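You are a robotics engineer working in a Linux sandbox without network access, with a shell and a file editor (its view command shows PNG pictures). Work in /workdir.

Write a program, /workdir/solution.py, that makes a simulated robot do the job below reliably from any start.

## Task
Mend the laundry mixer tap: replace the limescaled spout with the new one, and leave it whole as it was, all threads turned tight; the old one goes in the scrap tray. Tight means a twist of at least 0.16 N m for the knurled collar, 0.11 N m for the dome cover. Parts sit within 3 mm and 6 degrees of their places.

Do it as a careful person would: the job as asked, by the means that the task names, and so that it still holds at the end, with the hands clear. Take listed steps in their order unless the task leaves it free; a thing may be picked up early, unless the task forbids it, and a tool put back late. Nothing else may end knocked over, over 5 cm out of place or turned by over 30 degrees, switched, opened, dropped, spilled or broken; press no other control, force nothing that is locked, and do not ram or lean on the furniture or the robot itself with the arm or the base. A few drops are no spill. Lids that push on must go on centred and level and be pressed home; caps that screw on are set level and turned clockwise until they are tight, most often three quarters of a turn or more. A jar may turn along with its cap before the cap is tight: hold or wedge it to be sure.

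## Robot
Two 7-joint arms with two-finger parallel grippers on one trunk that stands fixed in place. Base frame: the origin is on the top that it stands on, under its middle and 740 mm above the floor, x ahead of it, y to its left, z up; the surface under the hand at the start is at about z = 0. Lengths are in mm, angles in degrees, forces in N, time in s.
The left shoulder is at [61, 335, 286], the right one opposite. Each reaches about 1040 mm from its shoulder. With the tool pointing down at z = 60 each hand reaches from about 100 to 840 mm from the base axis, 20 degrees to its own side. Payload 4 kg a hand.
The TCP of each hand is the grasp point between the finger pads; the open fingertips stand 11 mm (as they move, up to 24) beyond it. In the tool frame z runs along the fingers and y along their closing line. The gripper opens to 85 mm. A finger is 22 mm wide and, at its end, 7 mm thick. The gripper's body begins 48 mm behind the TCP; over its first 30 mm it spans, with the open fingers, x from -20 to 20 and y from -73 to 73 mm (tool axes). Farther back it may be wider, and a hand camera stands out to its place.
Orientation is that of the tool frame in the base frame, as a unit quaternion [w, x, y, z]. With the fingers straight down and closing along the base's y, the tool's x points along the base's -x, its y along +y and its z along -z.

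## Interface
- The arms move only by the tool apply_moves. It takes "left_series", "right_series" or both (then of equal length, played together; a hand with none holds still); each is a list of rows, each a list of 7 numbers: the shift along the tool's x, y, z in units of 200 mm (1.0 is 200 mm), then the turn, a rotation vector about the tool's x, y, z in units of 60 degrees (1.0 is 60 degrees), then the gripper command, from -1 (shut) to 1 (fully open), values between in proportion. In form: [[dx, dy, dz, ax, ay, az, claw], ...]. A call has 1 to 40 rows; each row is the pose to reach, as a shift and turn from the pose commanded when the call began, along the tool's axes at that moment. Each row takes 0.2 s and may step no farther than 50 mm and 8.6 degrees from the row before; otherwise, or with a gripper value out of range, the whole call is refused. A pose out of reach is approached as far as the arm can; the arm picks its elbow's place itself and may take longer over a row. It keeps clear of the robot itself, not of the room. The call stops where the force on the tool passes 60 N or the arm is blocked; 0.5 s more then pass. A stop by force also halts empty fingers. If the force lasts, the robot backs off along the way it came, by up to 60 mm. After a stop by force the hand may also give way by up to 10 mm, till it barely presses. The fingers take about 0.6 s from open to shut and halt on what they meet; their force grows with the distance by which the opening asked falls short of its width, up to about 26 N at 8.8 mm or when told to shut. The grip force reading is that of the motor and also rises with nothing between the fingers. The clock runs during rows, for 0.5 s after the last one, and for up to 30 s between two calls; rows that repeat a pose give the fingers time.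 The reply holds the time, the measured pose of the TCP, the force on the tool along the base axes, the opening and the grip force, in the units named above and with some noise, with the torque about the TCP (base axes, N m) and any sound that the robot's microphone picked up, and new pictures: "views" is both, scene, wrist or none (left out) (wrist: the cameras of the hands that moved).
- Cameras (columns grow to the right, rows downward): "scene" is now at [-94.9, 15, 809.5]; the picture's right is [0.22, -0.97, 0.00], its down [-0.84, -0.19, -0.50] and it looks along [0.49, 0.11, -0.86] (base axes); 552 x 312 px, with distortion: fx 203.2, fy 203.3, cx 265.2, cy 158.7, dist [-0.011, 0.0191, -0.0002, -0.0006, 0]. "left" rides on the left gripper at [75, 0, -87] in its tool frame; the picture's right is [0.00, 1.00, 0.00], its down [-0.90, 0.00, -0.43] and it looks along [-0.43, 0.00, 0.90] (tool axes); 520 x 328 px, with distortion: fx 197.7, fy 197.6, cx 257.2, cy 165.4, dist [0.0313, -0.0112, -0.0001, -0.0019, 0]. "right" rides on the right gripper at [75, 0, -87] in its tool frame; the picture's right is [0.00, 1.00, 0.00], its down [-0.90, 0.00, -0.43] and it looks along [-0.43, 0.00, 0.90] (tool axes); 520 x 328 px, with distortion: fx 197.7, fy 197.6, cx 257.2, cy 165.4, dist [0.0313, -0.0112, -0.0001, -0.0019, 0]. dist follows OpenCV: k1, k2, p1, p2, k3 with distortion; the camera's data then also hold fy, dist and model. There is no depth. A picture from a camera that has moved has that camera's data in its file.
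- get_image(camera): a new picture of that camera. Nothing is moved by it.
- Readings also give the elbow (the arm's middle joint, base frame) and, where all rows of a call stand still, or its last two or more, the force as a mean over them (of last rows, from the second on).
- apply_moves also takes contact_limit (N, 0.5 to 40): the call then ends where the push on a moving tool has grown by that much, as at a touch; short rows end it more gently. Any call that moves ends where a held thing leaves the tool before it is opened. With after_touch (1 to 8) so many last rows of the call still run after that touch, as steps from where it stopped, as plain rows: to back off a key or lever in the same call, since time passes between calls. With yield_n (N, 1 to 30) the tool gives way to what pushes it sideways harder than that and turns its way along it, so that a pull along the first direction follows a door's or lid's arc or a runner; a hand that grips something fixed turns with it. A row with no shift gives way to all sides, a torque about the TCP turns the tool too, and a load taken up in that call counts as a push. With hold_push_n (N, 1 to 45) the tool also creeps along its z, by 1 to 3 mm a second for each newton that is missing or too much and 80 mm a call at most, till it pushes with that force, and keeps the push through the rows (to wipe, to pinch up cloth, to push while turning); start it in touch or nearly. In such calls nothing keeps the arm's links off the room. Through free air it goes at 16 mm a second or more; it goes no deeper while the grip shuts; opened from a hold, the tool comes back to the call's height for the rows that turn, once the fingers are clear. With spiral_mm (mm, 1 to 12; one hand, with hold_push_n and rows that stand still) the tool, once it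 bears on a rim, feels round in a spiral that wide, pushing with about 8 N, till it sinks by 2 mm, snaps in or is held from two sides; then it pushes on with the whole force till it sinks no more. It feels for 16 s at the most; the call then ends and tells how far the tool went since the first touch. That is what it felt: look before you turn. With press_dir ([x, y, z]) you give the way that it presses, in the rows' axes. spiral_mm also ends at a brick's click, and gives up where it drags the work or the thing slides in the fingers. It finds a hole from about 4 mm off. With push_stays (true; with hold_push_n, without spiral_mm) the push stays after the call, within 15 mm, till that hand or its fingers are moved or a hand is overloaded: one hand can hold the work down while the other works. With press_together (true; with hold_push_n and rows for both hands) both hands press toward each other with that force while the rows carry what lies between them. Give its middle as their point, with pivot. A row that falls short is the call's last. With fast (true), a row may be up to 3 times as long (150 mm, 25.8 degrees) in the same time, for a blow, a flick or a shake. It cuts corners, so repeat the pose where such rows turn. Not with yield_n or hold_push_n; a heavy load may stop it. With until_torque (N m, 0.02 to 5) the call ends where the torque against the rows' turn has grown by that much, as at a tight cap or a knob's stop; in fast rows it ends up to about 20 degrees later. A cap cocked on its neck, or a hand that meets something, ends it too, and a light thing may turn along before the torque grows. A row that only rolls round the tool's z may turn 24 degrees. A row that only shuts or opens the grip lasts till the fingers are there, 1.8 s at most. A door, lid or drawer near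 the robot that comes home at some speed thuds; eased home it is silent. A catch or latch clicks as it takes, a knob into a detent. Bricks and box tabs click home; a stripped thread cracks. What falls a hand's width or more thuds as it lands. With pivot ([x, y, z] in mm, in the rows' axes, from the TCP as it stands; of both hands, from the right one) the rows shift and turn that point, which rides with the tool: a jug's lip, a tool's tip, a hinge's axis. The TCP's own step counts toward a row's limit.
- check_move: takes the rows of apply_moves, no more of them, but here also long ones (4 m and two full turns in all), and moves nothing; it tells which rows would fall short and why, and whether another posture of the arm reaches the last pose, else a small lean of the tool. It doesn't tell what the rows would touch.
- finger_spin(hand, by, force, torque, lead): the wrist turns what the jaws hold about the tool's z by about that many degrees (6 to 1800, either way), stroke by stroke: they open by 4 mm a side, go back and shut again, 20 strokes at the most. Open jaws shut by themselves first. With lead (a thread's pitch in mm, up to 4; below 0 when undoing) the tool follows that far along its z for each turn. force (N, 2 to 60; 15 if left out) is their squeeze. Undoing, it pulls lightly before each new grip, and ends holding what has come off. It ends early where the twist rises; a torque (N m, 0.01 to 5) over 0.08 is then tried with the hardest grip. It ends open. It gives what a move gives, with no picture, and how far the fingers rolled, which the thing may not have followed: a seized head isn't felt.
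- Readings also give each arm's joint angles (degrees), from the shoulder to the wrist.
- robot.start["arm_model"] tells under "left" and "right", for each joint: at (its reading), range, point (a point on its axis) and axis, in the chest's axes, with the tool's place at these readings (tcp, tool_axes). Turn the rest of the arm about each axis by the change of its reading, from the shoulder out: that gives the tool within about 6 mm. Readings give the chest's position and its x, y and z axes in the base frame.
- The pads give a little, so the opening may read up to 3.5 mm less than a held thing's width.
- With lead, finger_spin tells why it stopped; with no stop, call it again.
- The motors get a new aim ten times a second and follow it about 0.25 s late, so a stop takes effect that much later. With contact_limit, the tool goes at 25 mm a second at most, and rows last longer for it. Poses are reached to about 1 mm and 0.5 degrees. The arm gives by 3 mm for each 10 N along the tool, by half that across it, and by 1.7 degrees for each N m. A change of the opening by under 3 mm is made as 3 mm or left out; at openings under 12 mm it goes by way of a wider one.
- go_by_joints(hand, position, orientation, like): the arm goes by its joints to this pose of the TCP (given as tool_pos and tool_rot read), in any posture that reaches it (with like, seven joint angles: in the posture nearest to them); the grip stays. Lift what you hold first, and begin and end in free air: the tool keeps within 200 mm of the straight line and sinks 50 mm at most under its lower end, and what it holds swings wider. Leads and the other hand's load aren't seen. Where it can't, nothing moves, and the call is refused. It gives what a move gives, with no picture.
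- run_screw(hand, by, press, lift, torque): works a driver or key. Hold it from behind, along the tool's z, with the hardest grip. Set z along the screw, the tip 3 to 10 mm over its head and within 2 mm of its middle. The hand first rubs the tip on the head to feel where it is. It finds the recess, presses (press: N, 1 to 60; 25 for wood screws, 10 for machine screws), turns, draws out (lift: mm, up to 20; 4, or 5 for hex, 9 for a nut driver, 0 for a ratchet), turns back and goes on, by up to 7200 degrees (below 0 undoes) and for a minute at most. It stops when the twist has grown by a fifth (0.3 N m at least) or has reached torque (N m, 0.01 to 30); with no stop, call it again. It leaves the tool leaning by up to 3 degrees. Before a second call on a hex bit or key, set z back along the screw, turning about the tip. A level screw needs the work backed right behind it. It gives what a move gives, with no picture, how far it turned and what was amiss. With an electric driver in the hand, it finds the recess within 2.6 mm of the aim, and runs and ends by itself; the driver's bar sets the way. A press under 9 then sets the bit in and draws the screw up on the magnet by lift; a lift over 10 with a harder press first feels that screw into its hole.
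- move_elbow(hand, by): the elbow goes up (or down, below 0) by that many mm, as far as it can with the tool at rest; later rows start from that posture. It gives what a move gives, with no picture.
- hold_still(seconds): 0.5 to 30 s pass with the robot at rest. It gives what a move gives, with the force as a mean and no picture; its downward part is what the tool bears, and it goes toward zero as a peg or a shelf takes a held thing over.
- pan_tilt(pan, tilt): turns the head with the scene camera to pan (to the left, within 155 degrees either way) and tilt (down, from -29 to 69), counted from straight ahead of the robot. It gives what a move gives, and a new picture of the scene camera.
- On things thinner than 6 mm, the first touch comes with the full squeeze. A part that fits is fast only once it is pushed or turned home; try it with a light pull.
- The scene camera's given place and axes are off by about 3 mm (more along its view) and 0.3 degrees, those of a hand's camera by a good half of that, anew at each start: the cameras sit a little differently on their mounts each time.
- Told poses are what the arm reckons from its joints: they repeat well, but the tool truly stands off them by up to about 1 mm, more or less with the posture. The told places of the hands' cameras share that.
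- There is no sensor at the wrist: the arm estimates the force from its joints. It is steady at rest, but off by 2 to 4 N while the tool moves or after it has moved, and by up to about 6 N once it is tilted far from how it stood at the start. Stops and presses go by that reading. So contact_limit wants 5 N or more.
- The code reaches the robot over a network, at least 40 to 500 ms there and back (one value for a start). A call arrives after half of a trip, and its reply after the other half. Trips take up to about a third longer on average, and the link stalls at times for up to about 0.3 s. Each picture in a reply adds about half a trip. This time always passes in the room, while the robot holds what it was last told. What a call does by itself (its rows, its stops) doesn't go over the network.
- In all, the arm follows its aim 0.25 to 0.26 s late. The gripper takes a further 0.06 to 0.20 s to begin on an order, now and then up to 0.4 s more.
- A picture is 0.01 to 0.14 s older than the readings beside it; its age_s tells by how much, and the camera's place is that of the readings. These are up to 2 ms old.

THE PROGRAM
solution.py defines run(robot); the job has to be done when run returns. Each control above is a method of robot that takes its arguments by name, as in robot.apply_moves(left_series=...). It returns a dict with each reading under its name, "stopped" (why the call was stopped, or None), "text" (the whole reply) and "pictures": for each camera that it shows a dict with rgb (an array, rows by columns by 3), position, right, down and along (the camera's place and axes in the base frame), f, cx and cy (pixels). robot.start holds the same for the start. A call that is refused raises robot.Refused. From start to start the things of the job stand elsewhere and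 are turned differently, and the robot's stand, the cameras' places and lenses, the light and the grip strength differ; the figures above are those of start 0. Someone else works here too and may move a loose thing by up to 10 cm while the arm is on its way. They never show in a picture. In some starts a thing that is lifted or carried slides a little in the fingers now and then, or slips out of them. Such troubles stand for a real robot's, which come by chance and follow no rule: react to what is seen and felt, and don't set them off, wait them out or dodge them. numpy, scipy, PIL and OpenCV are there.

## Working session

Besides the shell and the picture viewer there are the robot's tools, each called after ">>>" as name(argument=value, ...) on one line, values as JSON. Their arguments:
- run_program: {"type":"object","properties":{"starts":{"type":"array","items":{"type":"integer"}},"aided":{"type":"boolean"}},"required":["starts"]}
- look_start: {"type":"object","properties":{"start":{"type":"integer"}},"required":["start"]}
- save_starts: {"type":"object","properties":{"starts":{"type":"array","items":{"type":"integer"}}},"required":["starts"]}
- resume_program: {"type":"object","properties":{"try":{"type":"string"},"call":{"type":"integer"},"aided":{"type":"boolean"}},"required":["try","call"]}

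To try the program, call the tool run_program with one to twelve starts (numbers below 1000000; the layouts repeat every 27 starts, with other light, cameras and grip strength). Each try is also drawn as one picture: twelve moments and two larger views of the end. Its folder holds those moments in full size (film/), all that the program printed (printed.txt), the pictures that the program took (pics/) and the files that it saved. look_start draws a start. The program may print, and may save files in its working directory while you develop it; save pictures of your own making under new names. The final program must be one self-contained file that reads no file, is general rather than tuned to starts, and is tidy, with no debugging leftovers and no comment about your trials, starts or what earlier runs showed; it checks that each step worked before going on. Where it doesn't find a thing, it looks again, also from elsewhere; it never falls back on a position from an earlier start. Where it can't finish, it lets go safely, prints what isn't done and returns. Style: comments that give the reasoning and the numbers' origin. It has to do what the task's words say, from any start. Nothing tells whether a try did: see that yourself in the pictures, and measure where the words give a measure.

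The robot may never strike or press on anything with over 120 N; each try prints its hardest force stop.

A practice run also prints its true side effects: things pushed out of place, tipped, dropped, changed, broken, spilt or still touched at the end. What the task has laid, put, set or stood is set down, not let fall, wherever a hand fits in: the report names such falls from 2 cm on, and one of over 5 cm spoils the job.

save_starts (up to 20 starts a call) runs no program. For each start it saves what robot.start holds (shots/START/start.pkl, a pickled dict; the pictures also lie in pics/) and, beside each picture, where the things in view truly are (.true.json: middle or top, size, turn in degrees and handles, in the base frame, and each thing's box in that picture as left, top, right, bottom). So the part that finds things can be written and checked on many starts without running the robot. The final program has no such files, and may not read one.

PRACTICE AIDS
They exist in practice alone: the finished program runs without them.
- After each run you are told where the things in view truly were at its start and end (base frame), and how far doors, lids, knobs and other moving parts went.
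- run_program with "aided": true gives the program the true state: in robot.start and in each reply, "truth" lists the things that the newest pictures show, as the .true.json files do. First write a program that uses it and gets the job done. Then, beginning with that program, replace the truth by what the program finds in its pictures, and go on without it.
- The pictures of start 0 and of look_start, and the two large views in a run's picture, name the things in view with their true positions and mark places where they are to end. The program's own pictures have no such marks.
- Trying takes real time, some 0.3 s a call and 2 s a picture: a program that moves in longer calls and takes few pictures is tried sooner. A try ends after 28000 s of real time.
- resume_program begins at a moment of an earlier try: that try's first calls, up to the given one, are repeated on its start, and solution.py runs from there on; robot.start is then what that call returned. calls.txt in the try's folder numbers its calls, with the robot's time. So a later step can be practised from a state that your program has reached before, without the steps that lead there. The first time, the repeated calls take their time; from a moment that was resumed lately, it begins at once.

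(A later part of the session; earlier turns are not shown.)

```bash
cd /workdir && cat src/a_head.py src/b_view.py
```

```text
"""Mend the laundry mixer tap.

The tap is a stack on one upright axis: from the top a snap-on handle, a screwed dome cover, a
screwed collar, a loose glide ring and the spout's sleeve. The program takes the four small parts
off and lays them on free spots, puts the old spout in the tray, slides the new one on, and builds
the stack up again. Things are found by matching their outlines to edges in the pictures; heights
and tightness are felt. Whatever slips out of the fingers is sought, set upright and taken again.

Lengths are in mm, angles in degrees, forces in N. The table top is z = 0. Sizes of the tap and its
parts are measured on the things themselves; those of the robot come from its description.
"""
import contextlib
import functools
import itertools
from dataclasses import dataclass

import cv2
import numpy as np
from scipy.spatial.transform import Rotation

UP = np.array([0.0, 0.0, 1.0])
CAMERA_OFFSET = 75.0    # of a hand's camera, along the tool's x
WRIST = 310.0           # from the TCP back to the wrist joint, by the arm's model
PLATE_TOP = 50.0        # the tap stands in the middle of a plate of 150 x 210
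SLEEVE_ON_TAP = 78.5    # height of a seated spout's lower rim
SLEEVE_ON_STAND = 20.0
STEM_TOP = 189.0        # the square stem is the top of the bare tap
TRAY_FLOOR = 4.0        # the tray is 270 x 160 with walls 28 high
PITCH = 1.3             # of both threads
CLEAR_Z = 250.0         # a TCP this high has its fingertips above the handle, which ends at 210
LOOK_Z = 300.0          # and this high above the standing leaflet, which ends at 265
SPOUT_Z = 260.0         # a spout carried this high has its sleeve 20 above the stem
SLIDE = 9.0             # how far a thing may have slid in the fingers and still count as seated


class Trouble(Exception):
    """A step did not work."""


class Lost(Trouble):
    """A thing is no longer where it was, and has to be sought round the given place."""

    def __init__(self, text, near):
        super().__init__(text)
        self.near = near


# ---------------------------------------------------------------- geometry

def wrap(angle):
    return (angle + 180.0) % 360.0 - 180.0


def along(heading):
    a = np.radians(heading)
    return np.array([np.cos(a), np.sin(a), 0.0])


def heading_of(v):
    return float(np.degrees(np.arctan2(v[1], v[0])))


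def at(xy, z):
    return np.array([xy[0], xy[1], z], float)


def apart(a, b):
    """Distance as seen from above."""
    return np.linalg.norm((a - b)[..., :2], axis=-1)


def best(options):
    """The option whose first item, its merit, is highest."""
    return max(options, key=lambda option: option[0])


def turned(rotvec):
    return Rotation.from_rotvec(rotvec, degrees=True).as_matrix()


def rotvec_of(R):
    return Rotation.from_matrix(R).as_rotvec(degrees=True)


def tip_length(opening):
    """How far the fingertips stand beyond the TCP: they swing on links of 57 mm, from 11 when open to 24."""
    return np.sqrt(57.15 ** 2 - (opening / 2 - 5.3) ** 2) - 32.2


@dataclass
class Pose:
    p: np.ndarray
    R: np.ndarray

    @staticmethod
    def level(p, heading=0.0):
        return Pose(np.asarray(p, float), turned(heading * UP))

    def __matmul__(self, other):
        return Pose(self.p + self.R @ other.p, self.R @ other.R)

    def inverse(self):
        return Pose(-self.R.T @ self.p, self.R.T)

    def place(self, points):
        return self.p + np.asarray(points, float) @ self.R.T

    def raised_to(self, z):
        return Pose(at(self.p, z), self.R)

    def shifted(self, by):
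        return Pose(self.p + by, self.R)

    def spun(self, angle):
        """Turned on the spot about the vertical."""
        return Pose(self.p, turned(angle * UP) @ self.R)

    @property
    def heading(self):
        return heading_of(self.R[:, 0])

    @property
    def tilt(self):
        return float(np.degrees(np.arccos(np.clip(self.R[2, 2], -1, 1))))

    @property
    def rest(self):
        """Height and attitude alone, without place and heading."""
        return Pose(self.p * UP, self.spun(-self.heading).R)


def flat(z):
    return Pose.level(z * UP)


def tool_axes(heading, lean=(0, 0, 0)):
    """The tool pointing down with its camera toward the heading, then leaned by a rotation vector."""
    x = along(heading)
    return np.column_stack([x, np.cross(-UP, x), -UP]) @ turned(lean)


def heading_and_lean(R):
    """The inverse of tool_axes."""
    axis = np.cross(-UP, R[:, 2])
    size = np.linalg.norm(axis)
    lean = axis / max(size, 1e-9) * np.degrees(np.arctan2(size, -R[2, 2]))
    upright = turned(-lean) @ R
    return heading_of(upright[:, 0]), upright.T @ lean


def hand(p, heading, lean=(0, 0, 0)):
    return Pose(np.asarray(p, float), tool_axes(heading, lean))


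def camera_over(p, z, heading):
    """The tool pose that has the camera straight above p, where a wrong height does not shift what it sees."""
    return hand(at(p, z) - CAMERA_OFFSET * along(heading), heading)


# ---------------------------------------------------------------- pictures

# Brightness, red over green and green over blue. On logarithms the last two hardly change in a shadow.
CHANNELS = np.float32([[1 / 3, 1.5, 0], [1 / 3, -1.5, 1.5], [1 / 3, 0, -1.5]])


class View:
    """A picture with its camera. The mount corrects the camera's told place: a shift and a turn in its own axes."""

    def __init__(self, picture, opening=None, mount=(0.0,) * 6):
        self.picture, self.mount = picture, np.asarray(mount)
        self.axes = np.array([picture["right"], picture["down"], picture["along"]], float)
        self.position = np.array(picture["position"], float)
        self.rgb = cv2.GaussianBlur(np.asarray(picture["rgb"], np.float32), (0, 0), 0.7)
        self.plain = (self.rgb + 15) @ CHANNELS     # 15 grey levels keep the grain of dark areas from counting
        self.colour = np.log(self.rgb + 15) @ CHANNELS
        self.clear = np.zeros(self.rgb.shape[:2], np.float32)
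        self.clear[3:-3, 3:-3] = 1
        if opening is not None:     # a hand's camera has the fingers and the palm in the lower half of its picture
            rows, columns = np.indices(self.clear.shape)
            beside = abs(columns - picture["cx"]) > 0.75 * opening - 2
            self.clear[(rows > picture["cy"] + 18) & beside | (rows > picture["cy"] + 115)] = 0

    def project(self, points, mount=None):
        """Array indices (column, row) of points; the told centre counts from a pixel's corner, hence the 0.5."""
        mount = self.mount if mount is None else mount
        local = ((points - self.position) @ self.axes.T - mount[:3]) @ turned(mount[3:])
        x, y = np.moveaxis(local[..., :2] / np.maximum(local[..., 2:], 1.0), -1, 0)
        pic = self.picture
        k1, k2, p1, p2, k3 = pic.get("dist", np.zeros(5))
        r2 = np.minimum(x * x + y * y, 3.0)     # beyond the picture's corners the polynomial would fold back
        radial = 1 + r2 * (k1 + r2 * (k2 + r2 * k3))
        u = x * radial + 2 * p1 * x * y + p2 * (r2 + 2 * x * x)
        v = y * radial + 2 * p2 * x * y + p1 * (r2 + 2 * y * y)
        return np.stack([u * pic["f"] + pic["cx"], v * pic.get("fy", pic["f"]) + pic["cy"]], -1) - 0.5

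    @staticmethod
    def read(image, pixels):
        where = np.clip(np.atleast_3d(pixels.T).T, -9, 9999).astype(np.float32)
        values = cv2.remap(image, where, None, cv2.INTER_LINEAR)
        return values.reshape(pixels.shape[:-1] + image.shape[2:])

    def sees(self, pixels):
        return self.read(self.clear, pixels) > 0.99


class Chart:
    """A level square grid on which pictures are laid, so that shapes at its height have their true size."""

    def __init__(self, centre, radius, cell):
        self.cell, self.half = cell, int(radius / cell)
        steps = cell * np.arange(-self.half, self.half + 1)
        self.points = at(centre, 0) + np.stack(np.meshgrid(steps, steps, [0.0], indexing="ij"), -1)[:, :, 0]

    def lay(self, view, image, z):
        pixels = view.project(self.points + z * UP)
        return view.read(image, pixels), view.sees(pixels)

    def blend(self, views, image_of, z):
        laid = [self.lay(view, image_of(view), z) for view in views]
        return sum(values * seen for values, seen in laid) / np.maximum(sum(seen for _, seen in laid), 1)

    def edges(self, views, z):
        """Edges as complex numbers of twice their direction, so that light on dark counts like dark on light.

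        A step of 5 % a cell counts half and no step more than 1: chrome's highlights must not outweigh its rim.
        """
        total, count = 0j, 0
        for view in views:
            colour, seen = self.lay(view, view.colour, z)
            dx, dy = (cv2.Sobel(colour, cv2.CV_32F, *order) / 8 for order in ((0, 1), (1, 0)))
            slope = dx + 1j * dy
            seen = cv2.erode(seen.astype(np.uint8), np.ones((3, 3)))
            total = total + seen * (slope ** 2).sum(-1) / ((abs(slope) ** 2).sum(-1) + 0.05 ** 2)
            count = count + seen
        return (total / np.maximum(count, 1)).astype(np.complex64)

    def peaks(self, scores, headings, count):
        """The best places, at least 20 mm apart, in one chart of scores for each heading."""
        top, which = scores.max(0), scores.argmax(0)
        for _ in range(count):
            index = np.unravel_index(top.argmax(), top.shape)
            yield float(top[index]), Pose.level(self.points[index], headings[which[index]])
            top = np.where(apart(self.points, self.points[index]) < 20, -1.0, top)

    def box_means(self, values, length, width, heading):
        reach = int(np.hypot(length, width) / 2 / self.cell) + 1
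        x, y = self.cell * (np.indices((2 * reach + 1,) * 2) - reach)
        c, s, _ = along(heading)
        inside = np.minimum(length / 2 - abs(c * x + s * y), width / 2 - abs(c * y - s * x))
        box = np.clip(inside / self.cell + 0.5, 0, 1)
        return cv2.filter2D(values.astype(np.float32), -1, box / box.sum(), borderType=cv2.BORDER_CONSTANT)


# An outline is a function of the eye's place in a thing's own frame. It gives the edges that show
# from there as an array of samples, each a point and the edge's direction at it.

def rim(radius, z, count=40):
    outward = np.array([along(a) for a in np.arange(count) * 360 / count])
    return np.stack([radius * outward + z * UP, np.cross(UP, outward)], 1)


def facing(samples, eye):
    """Which samples of a rim lie on the side of its wall that is turned to the eye."""
    points = samples[:, 0, :2]
    return points @ eye[:2] > (points ** 2).sum(1)


def line(a, b, count):
    a, b = np.array(a, float), np.array(b, float)
    points = a + np.outer((np.arange(count) + 0.5) / count, b - a)
    return np.stack([points, np.tile((b - a) / np.linalg.norm(b - a), (count, 1))], 1)


def oblong(half_x, half_y, z, count, trim=0):
    corners = [(half_x * x, half_y * y, z) for x, y in ((1, 1), (-1, 1), (-1, -1), (1, -1))]
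    return np.concatenate([line(corners[k - 1], corners[k], count)[trim:count - trim] for k in range(4)])


def rod(a, b, radii, eye, count):
    """The two sides of a rod; radii is one number, or one for each axis if the rod is flat."""
    axis = line(a, b, count)
    side = np.cross(axis[:, 1], eye - axis[:, 0]) * radii
    side = radii * side / np.linalg.norm(side, axis=1, keepdims=True)
    return np.concatenate([axis + sign * np.stack([side, 0 * side], 1) for sign in (1, -1)])


def band(outer, inner, height, eye):
    """A matt ring from above: where a wall shows, the edge against the ground is at its foot."""
    outside, inside = rim(outer, height), rim(inner, height)
    outside[facing(outside, eye), 0, 2] = 0
    inside[~facing(inside, eye), 0, 2] = 0
    return np.concatenate([outside, inside])


def drum(radius, height, eye):
    """A cylinder from its side."""
    rims = np.concatenate([rim(radius, 0), rim(radius, height)])
    return np.concatenate([rims[facing(rims, eye)], rod((0, 0, 0), (0, 0, height), radius, eye, int(height / 5))])


def search(views, outline, centre, radius, rests, headings=(0,), cell=2.0, count=1):
    """Try an outline at every place round the centre, in each rest and heading; the best (score, pose) come first.

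    Each sample reads the edges on a chart at its own height, so views from different places only
    agree on a pose whose height is right. A score of 1 means a clear edge at every sample.
    """
    shapes = [outline(rest.inverse().place(1e4 * UP)) @ rest.R.T + [rest.p, 0 * UP] for rest in rests]
    extent = max(apart(samples[:, 0], 0).max() for samples in shapes)
    chart, inner = Chart(centre, radius + extent + 2 * cell, cell), Chart(centre, radius, cell)
    edges_at = functools.cache(lambda z: chart.edges(views, z))
    size, found = 2 * inner.half + 1, []
    for rest, samples in zip(rests, shapes):
        scores = np.zeros((len(headings), size, size), np.float32)
        for score, heading in zip(scores, headings):
            points, tangents = np.moveaxis(samples @ turned(heading * UP).T, 1, 0)
            corners = np.round(points[:, :2] / cell).astype(int) + chart.half - inner.half
            levels = 2 * cell * np.round(points[:, 2] / (2 * cell))
            weights = -(tangents[:, 0] - 1j * tangents[:, 1]) ** 2
            for (i, j), z, weight in zip(corners, levels, (weights / abs(weights).sum()).astype(np.complex64)):
                score += (edges_at(z)[i:i + size, j:j + size] * weight).real
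        found += [(score, pose @ rest) for score, pose in inner.peaks(scores, headings, count)]
    return sorted(found, key=lambda option: -option[0])


def fit(views, outline, pose, spread, mount_spread=(0,) * 6, reaches=(3, 2, 1.5, 1.5)):
    """Draw an outline onto the nearest edges, to a fraction of a pixel.

    The spreads tell how far the pose (shift and turn, base axes) and the camera's mount may be off;
    0 holds a value. In each round the edges are sought within one of the reaches (pixels). Gives the
    pose, its support (the share of samples that end on an edge) and the change of the mount.
    """
    sigma = np.r_[spread, mount_spread].astype(float)
    free = np.flatnonzero(sigma)

    def posed(x):
        return Pose(pose.p + x[:3], turned(x[3:6]) @ pose.R)

    def pixels(view, x, points):
        return view.project(posed(x).place(points), view.mount + x[6:])

    x = np.zeros(12)
    for reach in reaches:
        rows, misses, strengths = [], [], []
        for view in views:
            points, tangents = np.moveaxis(outline(posed(x).inverse().place(view.position)), 1, 0)
            here = pixels(view, x, points)
            normal = (pixels(view, x, points + tangents) - here) @ [[0, 1], [-1, 0]]
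            normal /= np.maximum(np.linalg.norm(normal, axis=1, keepdims=True), 1e-9)
            offsets = np.arange(-reach, reach + 0.01, 0.125)
            probes = here[:, None] + offsets[:, None] * normal[:, None]
            half = 0.6 * normal[:, None]
            before, after = view.read(view.plain, probes - half), view.read(view.plain, probes + half)
            step = np.linalg.norm(after - before, axis=-1) / np.maximum(after[..., :1].mean(1), 15)
            peak = (step * np.exp(-0.5 * (offsets / (1.5 * reach)) ** 2)).argmax(1)
            strength = step[np.arange(len(peak)), peak] * (abs(offsets[peak]) < reach)
            slopes = [((pixels(view, x + 0.1 * np.eye(12)[k], points) - here) * normal).sum(1) / 0.1 for k in free]
            seen = view.sees(here)
            rows.append(np.transpose(slopes)[seen])
            misses.append(offsets[peak][seen])
            strengths.append(strength[seen])
        J, miss, strength = map(np.concatenate, (rows, misses, strengths))
        trust = strength ** 2 / (strength ** 2 + 0.08 ** 2)     # wood grain makes steps of well under 8 %
        prior, change = 1 / sigma[free] ** 2, np.zeros(len(free))
        for _ in range(5):      # least squares in which samples that caught a foreign edge lose their weight
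            weight = trust / (1 + ((miss - J @ change) / (0.4 * reach)) ** 2)
            change = np.linalg.solve((J.T * weight) @ J + np.diag(prior), (J.T * weight) @ miss - prior * x[free])
        x[free] += change
    support = (trust * (abs(miss - J @ change) < 1.0)).sum() / max(len(miss), 20)
    return posed(x), float(support), x[6:]
```

```bash
cd /workdir && cat src/b_things.py src/c_arm.py
```

```text
# ---------------------------------------------------------------- the things
# A part's own frame has its origin in the middle of its lower rim and x along its lever or tube.
# Upright chrome walls mirror the table and show no edge, so chrome outlines keep to the faces' rims.

def steep(eye):
    """Whether the eye sees a face of the thing rather than its side."""
    return abs(eye[2]) > 0.7 * np.hypot(eye[0], eye[1])


def plate_outline(_eye):
    return oblong(74.7, 104.7, PLATE_TOP, 30)


def screwed_plate_outline(eye):
    screws = [rim(3.7, PLATE_TOP + 0.5, 12) + [[x, y, 0], 0 * UP] for x in (-55, 55) for y in (-75, 75)]
    return np.concatenate([plate_outline(eye), *screws])


def stem_outline(_eye):
    return oblong(4.5, 4.5, STEM_TOP, 8, trim=1)


def sleeve_outline(eye):
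    if not steep(eye):
        return drum(23.8, 52, eye)
    near = 52 * (eye[2] > 0)
    return np.concatenate([rim(23.8, near), rim(20.2, near)])


def tube_outline(eye, radius=8.7):
    """The tube is 21 thick, but in chrome only 17.4 of that show."""
    return rod((35, 0, 31.4), (140, 0, 63.5), radius, eye, 30)


def spout_outline(eye, radius=8.7):
    outlet = [] if steep(eye) else [rod((160, 0, 58), (169, 0, 34), radius, eye, 5)]
    return np.concatenate([sleeve_outline(eye), tube_outline(eye, radius), *outlet])


def handle_outline(eye):
    """The hub has a red and a blue dot on its top and the square socket below."""
    lever = rod((25, 0, 23.5), (97, 0, 37.5), np.array([2.5, 8.3, 2.5]), eye, 18)
    if not steep(eye):
        return np.concatenate([drum(22.5, 26, eye), lever])
    end = line((98, -7, 38.5), (98, 7, 38.5), 6)
    if eye[2] < 0:
        return np.concatenate([rim(22.5, 0), oblong(4.8, 4.8, 0, 3), lever, end])
    dots = [rim(2.7, 27, 8) + [[6.3, y, 0], 0 * UP] for y in (-5.1, 5.1)]
    return np.concatenate([rim(22, 23)[3:-2], *dots, lever, end])


def dome_outline(eye):
    if not steep(eye):
        return drum(24, 13, eye)
    return np.concatenate([rim(23, 11), rim(12, 18)] if eye[2] > 0 else [rim(24, 0), rim(19.5, 0), rim(12, 18)])


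def collar_outline(eye):
    return band(23.7, 19.5, 12, eye)


def ring_outline(eye):
    return band(25, 20.5, 8, eye)


TUBE_MIDDLE = np.array([65.0, 0.0, 40.5])       # on the tube's axis, near a spout's centre of mass


def tube_grip(roll):
    """A spout taken by its tube, with the camera over the sleeve.

    The tube is round, so the hand may roll about it to gain reach. It lies 9 mm beyond the TCP, on the pads.
    """
    R = tool_axes(180) @ turned(roll * np.array([0.956, 0.0, 0.292]))
    return Pose(TUBE_MIDDLE - 9 * R[:, 2], R)


@dataclass(eq=False)
class Thing:
    name: str
    outline: object
    grip: Pose          # the tool's pose in the thing's frame when it is taken for work
    width: float        # between the pads in that grip
    length: int         # how far its lever or tube stands out; 0 if it is round
    height: float
    lies: tuple         # pitch and roll of the ways it can lie on a flat top, the upright one first
    pinch: tuple        # a place for the fingers that leaves room for the other hand's grip
    girth: tuple        # its width there, and by how much that varies with its lie
    seat: float         # height of its lower rim on the tap
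    turns: int = 0      # of its thread

    @property
    def grip_z(self):
        return self.grip.p[2]

    def depth(self, R):
        """How far its lowest point is below its origin in this attitude."""
        return -(self.outline(R.T @ [0, 1e4, 0])[:, 0] @ R[2]).min()

    def rests(self, grounds=(0,), leans=(0,)):
        """Its lies on grounds of these heights, with one end raised or lowered by these angles."""
        attitudes = [turned([0, pitch + lean, 0]) @ turned([roll, 0, 0]) for pitch, roll in self.lies for lean in leans]
        rests = [Pose((z + self.depth(R)) * UP, R) for R in attitudes for z in grounds]
        return rests + [flat(SLEEVE_ON_STAND)] * (self is NEW_SPOUT)

    def any_rests(self):
        """Where it may end after a fall: on the table, the stand or the plate, or against one; a spout also on the tap."""
        rests = self.rests((0, 25, PLATE_TOP), (0, -13, 13) if self.length else (0, 30))
        if self not in PARTS:
            rests += [flat(SLEEVE_ON_TAP)]
            rests += [Pose(z * UP, turned([0, pitch, 0])) for z in (110, 125, 140, 155) for pitch in (8, 22)]
        return rests

    def lie(self, pose):
        """The plain rest that a pose is within 7 mm and 8 degrees of, or None."""
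        near = (rest for rest in self.rests() if abs(rest.p[2] - pose.p[2]) < 7 and rest.R[2] @ pose.R[2] > 0.99)
        return next(near, None)

    def support(self, views, pose):
        """The round end is much the same in all things, so a lever or tube has to show by itself as well."""
        def piece(eye, far):
            samples = self.outline(eye)
            return samples[(apart(samples[:, 0], 0) > 26) == far]

        return min(fit(views, functools.partial(piece, far=far), pose, [1, 1, 1, 0, 0, 0], reaches=(2, 1.5))[1]
                   for far in (False, bool(self.length)))


def small_part(name, outline, width, height, margin, seat, turns=0, lies=((0, 0),)):
    """A round part is taken by its wall, with the fingertips a margin above its lower rim and what lies below."""
    grip = hand((margin + tip_length(width)) * UP, 90)
    return Thing(name, outline, grip, width, 0, height, lies, (0, 0, height / 2), (width, 3.5), seat, turns)


def new_or_old_spout(name, radius):
    lies = ((12, 0), (5, 90), (5, -90), (-8, 180))
    outline = functools.partial(spout_outline, radius=radius)
    return Thing(name, outline, tube_grip(0), 21, 182, 78, lies, (112, 0, 55), (21, 3.5), SLEEVE_ON_TAP)


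HANDLE = Thing("handle", handle_outline, hand((4 + tip_length(45)) * UP, 180), 45, 98, 40,
               lies=((0, 0), (8, 90), (8, -90), (-6, 180)), pinch=(58, 0, 30), girth=(11, 9), seat=171)
DOME = small_part("dome cover", dome_outline, 48, 18, 2.0, seat=151, turns=2, lies=((0, 0), (0, 180)))
COLLAR = small_part("collar", collar_outline, 47, 12, 1.5, seat=139, turns=3)
RING = small_part("glide ring", ring_outline, 50, 8, 1.2, seat=130.5)
PARTS = (HANDLE, DOME, COLLAR, RING)
OLD_SPOUT, NEW_SPOUT = new_or_old_spout("old spout", 10.5), new_or_old_spout("new spout", 8.7)


def warmth(view):
    return view.colour[..., 1] + view.colour[..., 2]


def redness(view):
    """1 on the tray, whose red over green is at least 0.75 where that of wood is below 0.55."""
    return np.clip((view.colour[..., 1] - 0.55 - 0.5 * view.colour[..., 2]) / 0.2, 0, 1)


def woodness(view):
    """1 on the table, which is the warmest large area whatever the light; grey things are 0.65 less warm."""
    table = np.percentile(warmth(view)[(view.clear > 0) & (redness(view) == 0) & (view.rgb[..., 0] > 60)], 90)
    share = 1 - (table - warmth(view)) / 0.65
    glare = np.clip((view.rgb[..., 0] - 235) / 15, 0, 1)      # sunlit wood burns out and loses its colour
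    return np.maximum(np.clip((share - 0.35) / 0.3, 0, 1), glare) * (1 - redness(view))


def yellowness(view):
    return view.colour[..., 2]


def shown(views, image_of, pose, points):
    """The mean of an image at some points of a thing."""
    values = []
    for view in views:
        pixels = view.project(pose.place(points))
        values.append(view.read(image_of(view), pixels)[view.sees(pixels)])
    values = np.concatenate(values)
    return float(values.mean()) if len(values) else 0.0


def stands_out(views, pose, inside, around):
    """How well a grey thing with wood round it is seen here; this tells it from the leaflet's drawings."""
    grey = 1 - shown(views, woodness, pose, inside) - shown(views, redness, pose, inside)
    return grey * shown(views, woodness, pose, around)


def is_brass(views, pose):
    """The collar is yellower than any ground, by 0.4 than wood; the other parts are less so or the same."""
    wall, ground = (shown(views, yellowness, pose, rim(radius, z)[:, 0]) for radius, z in ((21.6, 11), (36, 0)))
    return wall - ground > 0.15


# Each finder's bound lies about midway between the scores of the right thing and of a wrong one.

def find_plate(views):
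    border = plate_outline(None)[:, 0]
    found = search(views, plate_outline, (400, 0), 450, [flat(0)], np.arange(0, 180, 4), cell=5.0, count=12)
    score, pose = best((score * stands_out(views, pose, border * [0.8, 0.85, 1], border * [1.25, 1.15, 1]), pose)
                       for score, pose in found)
    LOG('PLATE', round(score, 2), pose)
    return pose if score > 0.25 else None


def find_tray(views, centre, radius):
    chart, headings = Chart(centre, radius + 160, 4.0), np.arange(0, 180, 3)
    evidence = chart.blend(views, lambda view: redness(view) - woodness(view), 18)
    scores = np.array([chart.box_means(evidence, 270, 160, heading) for heading in headings])
    score, pose = next(chart.peaks(scores, headings, 1))
    LOG('TRAY', round(score, 2), pose)
    return pose.raised_to(TRAY_FLOOR) if score > 0.45 else None


def find_stand(views, centre, radius):
    """The new spout on its wooden stand."""
    tube = line((40, 0, 43), (130, 0, 70), 10)[:, 0]
    board = np.concatenate([line((30, y, 0), (130, y, 0), 10)[:, 0] for y in (-30, 30)])
    found = search(views, spout_outline, centre, radius, [flat(SLEEVE_ON_STAND)], np.arange(0, 360, 4), 2.5, 6)
    score, pose = best((score * (0.4 + 0.6 * stands_out(views, pose, tube, board)), pose) for score, pose in found)
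    LOG('SPOUT', round(score, 2), pose)
    return pose if score > 0.35 else None


def find_again(view, thing, pose):
    """The exact pose of a thing in a close picture, or None if it no longer lies within 10 mm of the given one."""
    headings = pose.heading + (np.arange(-6, 7, 2) if thing.length else np.zeros(1))
    _, pose = search([view], thing.outline, pose.p, 10, [pose.rest], headings, cell=1.0)[0]
    pose, support, _ = fit([view], thing.outline, pose, [2, 2, 0, 0, 0, 3 * bool(thing.length)])
    LOG('NADIR', thing.name, round(support, 2), pose)
    return pose if support > 0.38 else None


# ---------------------------------------------------------------- one arm

class Arm:
    """Moves in the base frame. The pose last commanded is kept as aim, heading and lean.

    The heading is not wrapped: the last joint turns 175 degrees either way from the bearing, the
    direction from the shoulder to the tool, so the way round to a new heading matters.
    """

    def __init__(self, robot, side):
        self.robot, self.side = robot, side
        self.sign = 1 if side == "left" else -1
        self.shoulder = np.array([61.0, 335.0 * self.sign, 286.0])
        self.holding = None                         # the opening at which it took what it holds
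        self.mount, self.axis = np.zeros(6), None   # its camera's correction, and the tap's axis as it sees it
        self.read(robot.start)
        self.claw = min(1.0, self.opening / 42.5 - 1)
        self.take_bearings()

    def read(self, reply):
        def get(key):
            return np.array(reply[f"{self.side}_{key}"], float)

        w, x, y, z = get("tool_rot")
        self.R = Rotation.from_quat([x, y, z, w]).as_matrix()
        self.pos, self.force, self.moment = get("tool_pos"), get("ft_force"), get("moment")
        self.joints, self.opening, self.text = get("joint angles"), float(get("opening")), reply["text"]

    def adopt(self):
        """Take the measured pose as the commanded one, as the robot does after a stop."""
        self.aim = self.pos.copy()
        heading, self.lean = heading_and_lean(self.R)
        self.heading += wrap(heading - self.heading)

    def take_bearings(self):
        self.heading = self.bearing(self.pos) - self.sign * self.joints[6]
        self.adopt()

    def check_hold(self):
        if self.holding and (self.opening < max(self.holding - 5, 1.5) or "left the tool" in self.text):
            self.holding = None
            raise Lost("it slipped out of the fingers", self.pos)

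    @property
    def pose(self):
        return Pose(self.pos, self.R)

    @property
    def sideways(self):
        return np.linalg.norm(self.lean) > 40

    def bearing(self, p):
        return heading_of(p - self.shoulder)

    def unwound(self, pose):
        heading, lean = heading_and_lean(pose.R)
        bearing = self.bearing(pose.p)
        return pose.p, bearing + wrap(heading - bearing), lean

    def roll(self, pose):
        return abs(self.unwound(pose)[1] - self.bearing(pose.p))

    def strain(self, pose):
        """0 for an easy pose, infinite out of reach. The wrist gets from 245 to 730 mm away from the shoulder."""
        span = np.linalg.norm(pose.p - WRIST * pose.R[:, 2] - self.shoulder)
        return abs(span - 480) / 240 + (self.roll(pose) / 160) ** 3 if 256 < span < 715 else np.inf

    def within_reach(self, p):
        """The nearest place at that height which a tool pointing down reaches, away from the arm's own foot."""
        farthest = np.sqrt(710 ** 2 - (p[2] + WRIST - self.shoulder[2]) ** 2)
        return at(self.shoulder, p[2]) + np.clip(apart(p, self.shoulder), 220, farthest) * along(self.bearing(p))

    def reachable(self, pose):
        return pose if np.isfinite(self.strain(pose)) else Pose(self.within_reach(pose.p), pose.R)

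    def reaches(self, route):
        """Whether the robot itself says that it can follow these poses."""
        stations = [(self.aim, self.heading, self.lean)]
        for pose in route:
            last, goal = stations[-1], self.unwound(pose)
            n = int(abs(goal[1] - last[1]) // 60) + 1
            stations += [self._between(last, goal, k / n) for k in range(1, n + 1)]
        try:
            return "fall short" not in self.robot.check_move(**self._rows(stations[1:]))["text"]
        except self.robot.Refused:
            return False

    @staticmethod
    def _between(a, b, share):
        return tuple(u + share * (v - u) for u, v in zip(a, b))

    def _rows(self, stations):
        back = tool_axes(self.heading, self.lean).T
        rows = [[*(back @ (p - self.aim) / 200), *(rotvec_of(back @ tool_axes(heading, lean)) / 60), self.claw]
                for p, heading, lean in stations]
        return {self.side + "_series": rows}

    def _play(self, stations, **options):
        reply = self.robot.apply_moves(**self._rows(stations), **options)
        self.read(reply)
        start, (self.aim, self.heading, self.lean) = self.aim, stations[-1]
        stop = reply["stopped"] or ("out of reach" if "out of reach" in self.text else None)
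        way = self.aim - start
        if stop and "on the row's line" in self.text and way @ way > 0.01:
            self.aim = start + way * ((self.pos - start) @ way) / (way @ way)
        elif stop:
            self.adopt()
        self.check_hold()
        return stop

    def move(self, p=None, heading=None, lean=None, step=35.0, turn=8.0, **options):
        """A straight move in rows of at most step mm and turn degrees. Gives why it stopped early, or None."""
        start = (self.aim, self.heading, self.lean)
        goal = tuple(old if new is None else new for old, new in zip(start, (p, heading, lean)))
        angle = abs(goal[1] - self.heading) + np.linalg.norm(goal[2] - self.lean)
        n = max(1, int(np.ceil(max(np.linalg.norm(goal[0] - self.aim) / step, angle / turn))))
        speeds = np.r_[0.3, 0.7, np.ones(n - 1), 0.7, 0.3] if step > 15 and n > 1 else np.ones(n)
        stations = [self._between(start, goal, share) for share in np.cumsum(speeds) / speeds.sum()]
        per_call = int(min(40, 170 * n / max(angle, 1.0)))      # a row's rotation vector has to stay under 180
        for k in range(0, len(stations), per_call):
            stop = self._play(stations[k:k + per_call], **options)
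            if stop:
                return stop
        return None

    def go(self, pose):
        stop = self.move(*self.unwound(pose))
        if stop:
            raise Trouble(f"the {self.side} arm did not arrive: {stop}")
        self.aim = self.aim + 0.15 * (self.pos - self.aim)      # so that the kept aim cannot drift from the robot's

    def rise(self, z):
        """Straight up, and toward the shoulder only where the reach runs out, once the low things are passed."""
        goal = self.reachable(Pose(at(self.aim, z), self.R)).p
        for p in [at(self.aim, min(z, 120))] * int(apart(goal, self.aim) > 0) + [goal]:
            if self.aim[2] < p[2] - 1 and self.move(p):
                raise Trouble(f"the {self.side} arm could not rise")

    def lift_elbow(self):
        """The elbow sinks sideways as the wrist turns to and fro; high up it is clear of the room."""
        if abs(self.joints[2]) > 45:
            self.read(self.robot.move_elbow(hand=self.side, by=250))
            self.check_hold()

    def travel(self, pose, z=CLEAR_Z):
        """Up to z, across, and down to the pose. A hand that comes from higher up crosses above the leaflet."""
        self.rise(z)
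        self.lift_elbow()
        self.go(self.reachable(pose.raised_to(max(z, pose.p[2], min(self.aim[2], LOOK_Z)))))
        self.lift_elbow()
        if np.linalg.norm(pose.p - self.aim) > 1:
            self.go(pose)

    def swing(self, pose):
        """By the joints, with the elbow up, for turns that the wrist could not follow in a straight move."""
        x, y, z, w = Rotation.from_matrix(pose.R).as_quat()
        like = [-self.sign * self.bearing(pose.p - WRIST * pose.R[:, 2]), 10, 0, 100, 0, 70, 0]
        self.read(self.robot.go_by_joints(hand=self.side, position=list(pose.p), orientation=[w, x, y, z], like=like))
        self.take_bearings()
        self.check_hold()

    def line_up(self, pose):
        """Come down the last 8 mm to a pose, taking out on the way what the arm stands off sideways."""
        p, heading, lean = self.unwound(pose)
        self.move(p + 8 * UP, self.heading + wrap(heading - self.heading), lean, step=12)
        for above in (4.0, 0.0):
            self.move(p + above * UP - at(self.pos - self.aim, 0), step=12)

    def lower(self, z, step=2.0):
        """Down to z or till something bears, and gives the height. A brush stops a call too, so it tries again."""
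        for _ in range(12):
            before = self.pos[2]
            if not self.move(at(self.aim, z), step=step, contact_limit=7) or before - self.pos[2] < 1:
                break
            step = min(step, 2.0)
        self.aim[2] = self.pos[2]
        return self.pos[2]

    def wriggle(self):
        """Feel round for the bore with a thing that bears on an edge."""
        self._play([(self.aim, self.heading, self.lean)] * 2, hold_push_n=10, spiral_mm=3,
                   press_dir=list(self.R.T @ -UP))
        self.adopt()

    def look(self):
        return View(self.robot.get_image(camera=self.side)["pictures"][self.side], self.opening, self.mount)

    def jaws(self, opening):
        self.holding = None
        self.claw = float(np.clip(opening / 42.5 - 1, -1, 1))
        self._play([(self.aim, self.heading, self.lean)])

    def grasp(self, width, slack=3.5):
        """Shut the jaws, and tell whether they hold something that wide; the pads give by up to 3.5 mm."""
        self.jaws(0)
        self.holding = self.opening if abs(self.opening - width) < slack else None
        return bool(self.holding)
```

```bash
cd /workdir && sed -n 1,360p src/d_job.py
```

```text
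# ---------------------------------------------------------------- room

class Obstacle:
    """Something with a top, and a distance to it as seen from above."""

    def room(self, points, R, opening=70):
        """What a hand with its TCP at these points leaves free beside it, on the way down as well."""
        discs = [(0, 0, -60, 45), (0, 0, -150, 45), (CAMERA_OFFSET, 0, -60, 30)]      # tool x, y, z, and radius
        for side in (-1, 1):    # fingertips, fingers and knuckles
            discs += [(0, side * (opening / 2 + 4), 25, 12), (0, side * (opening / 2 + 15), -10, 14),
                      (0, side * 53, -35, 22)]
        room = np.full(points.shape[:-1], 100.0)
        for *offset, radius in discs:
            centres = points + R @ offset
            room = np.where(centres[..., 2] < self.top + 5, np.minimum(room, self.distance(centres) - radius), room)
        return room


@dataclass
class Block(Obstacle):
    pose: Pose
    back: float
    front: float
    half_width: float
    top: float

    def distance(self, points):
        local = (points - self.pose.p) @ turned(self.pose.heading * UP)
        dx = np.maximum(np.maximum(self.back - local[..., 0], local[..., 0] - self.front), 0)
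        return np.hypot(dx, np.maximum(abs(local[..., 1]) - self.half_width, 0))


class Clutter(Obstacle):
    """All that is neither bare table nor a known thing. It is taken to be as high as the leaflet."""
    top = 270.0

    def __init__(self, views, centre, known):
        self.chart = Chart(centre, 600, 5.0)
        covered = self.chart.blend(views, woodness, 0) < 0.45
        covered &= np.min([block.distance(self.chart.points) for block in known], axis=0) > 30
        covered = cv2.morphologyEx(covered.astype(np.uint8), cv2.MORPH_OPEN, np.ones((4, 4)))
        self.distances = cv2.distanceTransform(1 - covered, cv2.DIST_L2, 5) * self.chart.cell

    def distance(self, points):
        cells = (points - self.chart.points[0, 0])[..., 1::-1] / self.chart.cell
        return View.read(self.distances, cells.reshape(-1, 2)).reshape(points.shape[:-1])


def footprint(thing, pose):
    return Block(pose, -25, max(25, thing.length), 25, pose.p[2] + thing.height)


def grid(centre, step):
    steps = step * np.arange(-(450 // step), 450 // step + 1)
    return centre.place(np.stack(np.meshgrid(steps, steps, [0.0]), -1).reshape(-1, 3))


# ---------------------------------------------------------------- the job

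class Job:
    def __init__(self, robot):
        self.robot = robot
        self.arms = [Arm(robot, "left"), Arm(robot, "right")]
        self.arm = self.worker = self.arms[0]       # the arm over the table, and the one chosen for the small parts
        self.tap = self.tray = self.stand = self.clutter = None
        self.before = []                # pictures of the untouched scene
        self.screwed = {DOME, COLLAR}
        self.laid = {}                  # poses of the loose things
        self.load = None                # the thing that is carried, the rest to lay it in, and the grip
        self.stray = None               # where to seek the thing in work, while its pose is not known
        self.misses = []                # places where the fingers found nothing
        self.taken = []                 # spots that turned out not to be free

    def steps(self):
        return [("find the tap, the tray and the new spout", self.survey, None),
                *((f"take off the {part.name}", self.remove, part) for part in PARTS),
                ("put the old spout in the tray", self.scrap, OLD_SPOUT),
                ("fit the new spout", self.fit_spout, NEW_SPOUT),
                *((f"put back the {part.name}", self.refit, part) for part in (RING, COLLAR, DOME)),
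                ("set the spout straight", self.straighten, NEW_SPOUT),
                ("put back the handle", self.refit, HANDLE)]

    def insist(self, step, thing):
        """Do a step. After a trouble let go, find again what has strayed, and begin the step anew."""
        for attempt in range(8):
            try:
                if attempt:
                    self.let_go()
                if self.stray is not None:
                    self.recover(thing)
                step(thing)
                return True
            except (Trouble, self.robot.Refused) as trouble:
                print(f"{thing.name if thing else 'survey'}: {trouble}")
                LOG('TROUBLE', thing and thing.name, repr(trouble))
                if isinstance(trouble, Lost):
                    self.stray = trouble.near
        return False

    def let_go(self):
        for arm in self.arms:
            if arm.sideways:
                self.park(arm)
        if self.load and self.arm.holding:
            self.stray = self.lay_down(over=Clutter.top).p
        self.load = None
        self.arm.jaws(self.arm.opening + 20)
        self.arm.rise(LOOK_Z)

    def withdraw(self):
        for _ in range(3):
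            with contextlib.suppress(Trouble, self.robot.Refused):
                self.let_go()
                self.park(self.arm)
                return

    # ---- finding the way about

    def park(self, arm):
        """High at its own side, where the other arm has the 200 mm of room that the robot keeps."""
        place = np.array([300.0, 440.0 * arm.sign, 420.0])
        if arm.sideways:
            arm.swing(hand(place, arm.bearing(place)))
        else:
            arm.travel(hand(place, arm.bearing(place)), z=max(arm.aim[2], 330))

    def use(self, arm):
        if arm is not self.arm:
            self.park(self.arm)
        self.arm = arm
        if arm.axis is not None:
            self.tap = Pose(arm.axis, self.tap.R)
        return arm

    def circle(self, centre, z, turns=(-120, 0, 120), out=0):
        """Pictures from several headings, with the camera so far out from the centre."""
        arm, views = self.arm, []
        for heading in arm.bearing(centre) + np.array(turns) * (1 if arm.heading < arm.bearing(centre) else -1):
            pose = camera_over(centre + out * along(heading), z, heading)
            arm.travel(Pose(arm.within_reach(pose.p), pose.R), z if views or not out else LOOK_Z)
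            views.append(arm.look())
        return views

    def surround(self, place, z=LOOK_Z):
        """A place from three sides, so that heights show and the tap hides nothing from all of them."""
        self.use(min(self.arms, key=lambda arm: abs(apart(place, arm.shoulder) - 430) - 100 * (arm is self.arm)))
        self.arm.jaws(85)
        return self.circle(place, z, out=0.37 * z)

    def places(self, near):
        """Where to look, the nearest place first. The pictures of one place cover 170 mm round it."""
        places = [p for p in grid(Pose.level(at(near, 0)), 220)
                  if 50 < p[0] < 750 and min(apart(p, arm.shoulder) for arm in self.arms) < 700]
        return sorted(places, key=lambda p: apart(p, near) + 0.2 * apart(p, self.tap.p))

    def hunt(self, name, find, near):
        for place in self.places(near):
            found = find(self.surround(place), place, 170)
            if found is not None:
                return found
        raise Trouble(f"cannot find the {name}")

    def fit_plate(self, views, plate):
        """Seen from opposite headings, an error of the camera's mount shifts the plate both ways and so shows."""
        outline = screwed_plate_outline
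        _, plate = search(views, outline, plate.p, 25, [flat(0)], plate.heading + np.arange(-6, 7), cell=1.5)[0]
        plate, support, mount = fit(views, outline, plate, [2, 2, 0, 0, 0, 1], [1.5, 1.5, 2.5, 0.2, 0.2, 0.2])
        LOG('FITPLATE', round(support, 2), plate, np.round(mount, 2))
        if support < 0.45:
            return None
        self.arm.mount += mount
        return plate

    def sight_stem(self):
        """The parts have about 1 mm of play, and each arm is off by as much: each has to see the axis for itself."""
        for z in (260, 240):
            if self.arm.axis is None:
                self.arm.jaws(85)
                views = self.circle(self.tap.p, z)
                self.fit_plate(views, self.tap)
                _, tap = search(views, stem_outline, self.tap.p, 6, [flat(0)], [self.tap.heading], cell=0.75)[0]
                tap, support, mount = fit(views, stem_outline, tap, [1, 1, 0, 0, 0, 0], [1, 1, 0, 0, 0, 0])
                LOG('STEM', self.arm.side, round(support, 2), tap, np.round(mount, 2))
                if support > 0.55:
                    self.tap, self.arm.axis = tap, tap.p
                    self.arm.mount += mount
        if self.arm.axis is None:
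            raise Trouble("cannot see the tap's stem")

    def overviews(self):
        yield View(self.robot.get_image(camera="scene")["pictures"]["scene"])
        for pan, tilt in ((0, 60), (35, 55), (-35, 55), (0, 40)):
            yield View(self.robot.pan_tilt(pan=pan, tilt=tilt)["pictures"]["scene"])

    def survey(self, _):
        for arm in self.arms:
            self.park(arm)
        for overview in self.overviews():
            plate = find_plate([overview])
            if plate is not None:
                self.arm = min(self.arms, key=lambda arm: apart(arm.shoulder, plate.p))
                self.before = self.circle(plate.p, 350, (-135, -45, 45, 135))
                plate = self.fit_plate(self.before, plate)
                if plate is not None:
                    break
                self.park(self.arm)
        else:
            raise Trouble("cannot find the tap")
        ends = plate.heading, plate.heading + 180      # lever and spout point along the plate's short side
        _, handle = search(self.before, handle_outline, plate.p, 2, [flat(HANDLE.seat)], ends)[0]
        self.tap = Pose(plate.p, handle.R)
        LOG('TAP', round(_, 2), self.tap)
        views = self.before + [overview]
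        self.tray = find_tray(views, self.tap.p, 450) or self.hunt("scrap tray", find_tray, self.tap.p)
        glimpse = find_stand(self.before, self.tap.p, 400) or find_stand([overview], self.tap.p, 400) or self.tap
        self.stand = self.laid[NEW_SPOUT] = self.hunt("new spout", find_stand, glimpse.place([50, 0, 0]))
        self.clutter = Clutter(views, self.tap.p, self.blocks())
        self.worker = min(self.arms, key=self.labour)
        LOG('WORKER', self.worker.side)

    def blocks(self, without=None):
        """The plate, the tap with its spout, the stand, the tray's floor and walls, and the loose things."""
        blocks = [Block(self.tap, -75, 75, 105, PLATE_TOP), Block(self.tap, -25, 25, 25, 210),
                  Block(self.tap, 0, 182, 12, 210), Block(self.stand, -45, 182, 40, 25),
                  Block(self.tray, -135, 135, 80, TRAY_FLOOR)]
        for side in (-1, 1):
            blocks += [Block(self.tray, 133 * side - 2, 133 * side + 2, 80, 28),
                       Block(self.tray @ Pose.level([0, 78 * side, 0]), -135, 135, 2, 28)]
        blocks += [footprint(thing, pose) for thing, pose in self.laid.items() if thing is not without]
        return blocks + self.taken + [self.clutter] * bool(self.clutter)

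    def choose_spot(self, arm, thing, tool, blocks):
        """The cost and place of the best spot to lay a thing, with the tool's pose given from that place.

        The cost is the way from the tap in mm, plus surcharges for the ends of the arm's reach, the
        nearness of the robot's own trunk and other arm, a turned wrist, and less than 25 mm of room.
        """
        points = grid(self.tap, 10)
        points = points[(abs(apart(points, arm.shoulder) - 475) < 195) & (points[:, 0] > 100)]
        bearings = np.array([arm.bearing(p) for p in points])
        effort = (apart(points, self.tap.p) + 3 * np.maximum(abs(apart(points, arm.shoulder) - 470) - 120, 0)
                  + 3 * np.maximum(260 - apart(points, 0), 0)
                  + 6 * np.maximum(300 - apart(points, arm.shoulder * [1, -1, 1]), 0))
        room = np.min([block.room(points + tool.p[2] * UP, tool_axes(heading))
                       for block in blocks for heading in range(0, 360, 45)], axis=0)
        options = []
        for heading in range(0, 360, 30):
            origins = points - at(turned(heading * UP) @ tool.p, 0)
            free = np.min([room] + [block.distance(origins + r * along(heading)) - 30
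                                    for block in blocks for r in range(0, thing.length, 42)], axis=0)
            turn = np.maximum(*(abs(wrap(heading + held.heading - bearings)) for held in (tool, thing.grip)))
            cost = effort + 0.3 * turn + 8 * np.maximum(25 - free, 0) + 1e4 * ((free < 3) | (turn > 100))
            options.append((-cost.min(), Pose.level(origins[cost.argmin()], heading)))
        gain, spot = best(options)
        return -gain, spot

    def labour(self, arm):
        """What it would cost this arm to take the handle and to lay out all four parts."""
        total, blocks = 300 * arm.strain(self.on_tap(HANDLE) @ HANDLE.grip), self.blocks()
        for part in PARTS:
            cost, spot = self.choose_spot(arm, part, part.grip, blocks)
            blocks.append(footprint(part, spot))
            total += cost
        return total

    # ---- taking and laying

    def on_tap(self, thing):
        return self.tap.raised_to(thing.seat)

    def take(self, tool, width, lead=20.0):
        """Down round a thing, feeling the way, and shut the jaws on it."""
        self.arm.line_up(tool.shifted(lead * UP))
        return self.arm.lower(tool.p[2], step=4) < tool.p[2] + 1.5 and self.arm.grasp(width)

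    def lift(self, thing, grip, z):
        """Draw a thing up gently; once it is free it counts as carried. A spout weighs 4 of the 14 N."""
        self.load = None
        self.laid.pop(thing, None)
        if self.arm.move(at(self.arm.aim, z), step=4, contact_limit=14):
            raise Trouble("it does not come free")
        attitude = (self.arm.pose @ grip.inverse()).rest.R
        self.load = thing, Pose(thing.depth(attitude) * UP, attitude), grip

    def lay_down(self, over=STEM_TOP):
        """Carry the load over things that high to a free spot, and let go only once the table bears it."""
        arm, (thing, rest, grip) = self.arm, self.load
        cost, spot = self.choose_spot(arm, thing, rest @ grip, self.blocks())
        if cost > 1e4:
            raise Trouble("there is no free spot for it")
        tool = spot @ rest @ grip
        arm.travel(tool.shifted(30 * UP), z=over + 20 + tool.p[2])
        gap = arm.lower(tool.p[2] - 20) - tool.p[2]
        LOG('LAID', thing.name, round(gap, 1), spot)
        if gap > 2 * SLIDE:
            self.taken.append(footprint(thing, spot))
            raise Trouble("something is in the way on the table")
        arm.jaws(arm.opening + 18)
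        self.load = None
        arm.rise(100)
        return spot @ rest

    def approach(self, thing, pose):
        """The best (merit, arm, tool pose) for taking an upright thing; the merit is about the room in mm."""
        blocks, options = self.blocks(without=thing), []
        for turn in np.arange(0, 360, 360 if thing.length else 15):
            tool = pose.spun(turn) @ thing.grip
            stations = [tool, camera_over(pose.p, tool.p[2] + 90, tool.heading)]
            room = min(20, *(block.room(station.p, station.R) for block in blocks for station in stations))
            stations += [self.on_tap(thing) @ thing.grip] * (thing is HANDLE)
            for arm in self.arms:
                if max(arm.roll(station) for station in stations) < 165:
                    strain = max(arm.strain(station) for station in stations)
                    options.append((room - strain + 2 * (arm is self.worker), arm, tool))
        return best(options + [(-np.inf, self.worker, tool)])

    def look_at(self, thing):
        """Bring a laid thing's pose up to date: someone may have moved it."""
        pose = find_again(self.arm.look(), thing, self.laid[thing])
        if pose is None:
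            raise Lost("it no longer lies where it was", self.laid[thing].p)
        self.laid[thing] = pose
        return pose

    def slide_on(self, thing, grip, z):
        """Lower a thing on the tap till the TCP is at about z. If it hangs up, feel round for the bore."""
        arm, start = self.arm, self.arm.aim[2]
        for _ in range(4):
            gap = arm.lower(z - 8, step=3) - z
            LOG('SEAT', round(gap, 1), np.round(arm.force, 1))
            if gap < SLIDE:
                arm.jaws(max(thing.width + 14, 45))
                self.load = None
                return
            arm.wriggle()
        self.lift(thing, grip, start)
        raise Trouble("it does not go on")

    # ---- the small parts

    def grip_on_tap(self, part, roll=0):
        """The handle is taken in line with its lever, a round part with the wrist rolled from its middle."""
        tool = self.on_tap(part) @ part.grip
        return tool if part.length else hand(tool.p, self.arm.bearing(tool.p) + roll)

    def unscrew(self, part):
        """In strokes of a third of a turn, rising with the thread. A free part follows a short pull."""
        arm = self.arm
        start, z = arm.heading, arm.aim[2]
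        for stroke in range(1, 3 * part.turns + 7):
            if arm.move(at(arm.aim, z + stroke * PITCH / 3), start + 120, turn=12, step=10):
                raise Trouble("it does not turn")
            if stroke >= 3 * part.turns - 1:
                low = arm.pos[2]
                arm.move(arm.aim + 2.5 * UP)
                if arm.pos[2] - low > 1.5:
                    self.screwed.remove(part)
                    return
                arm.move(arm.aim - 2.5 * UP)
            arm.jaws(part.width + 14)
```

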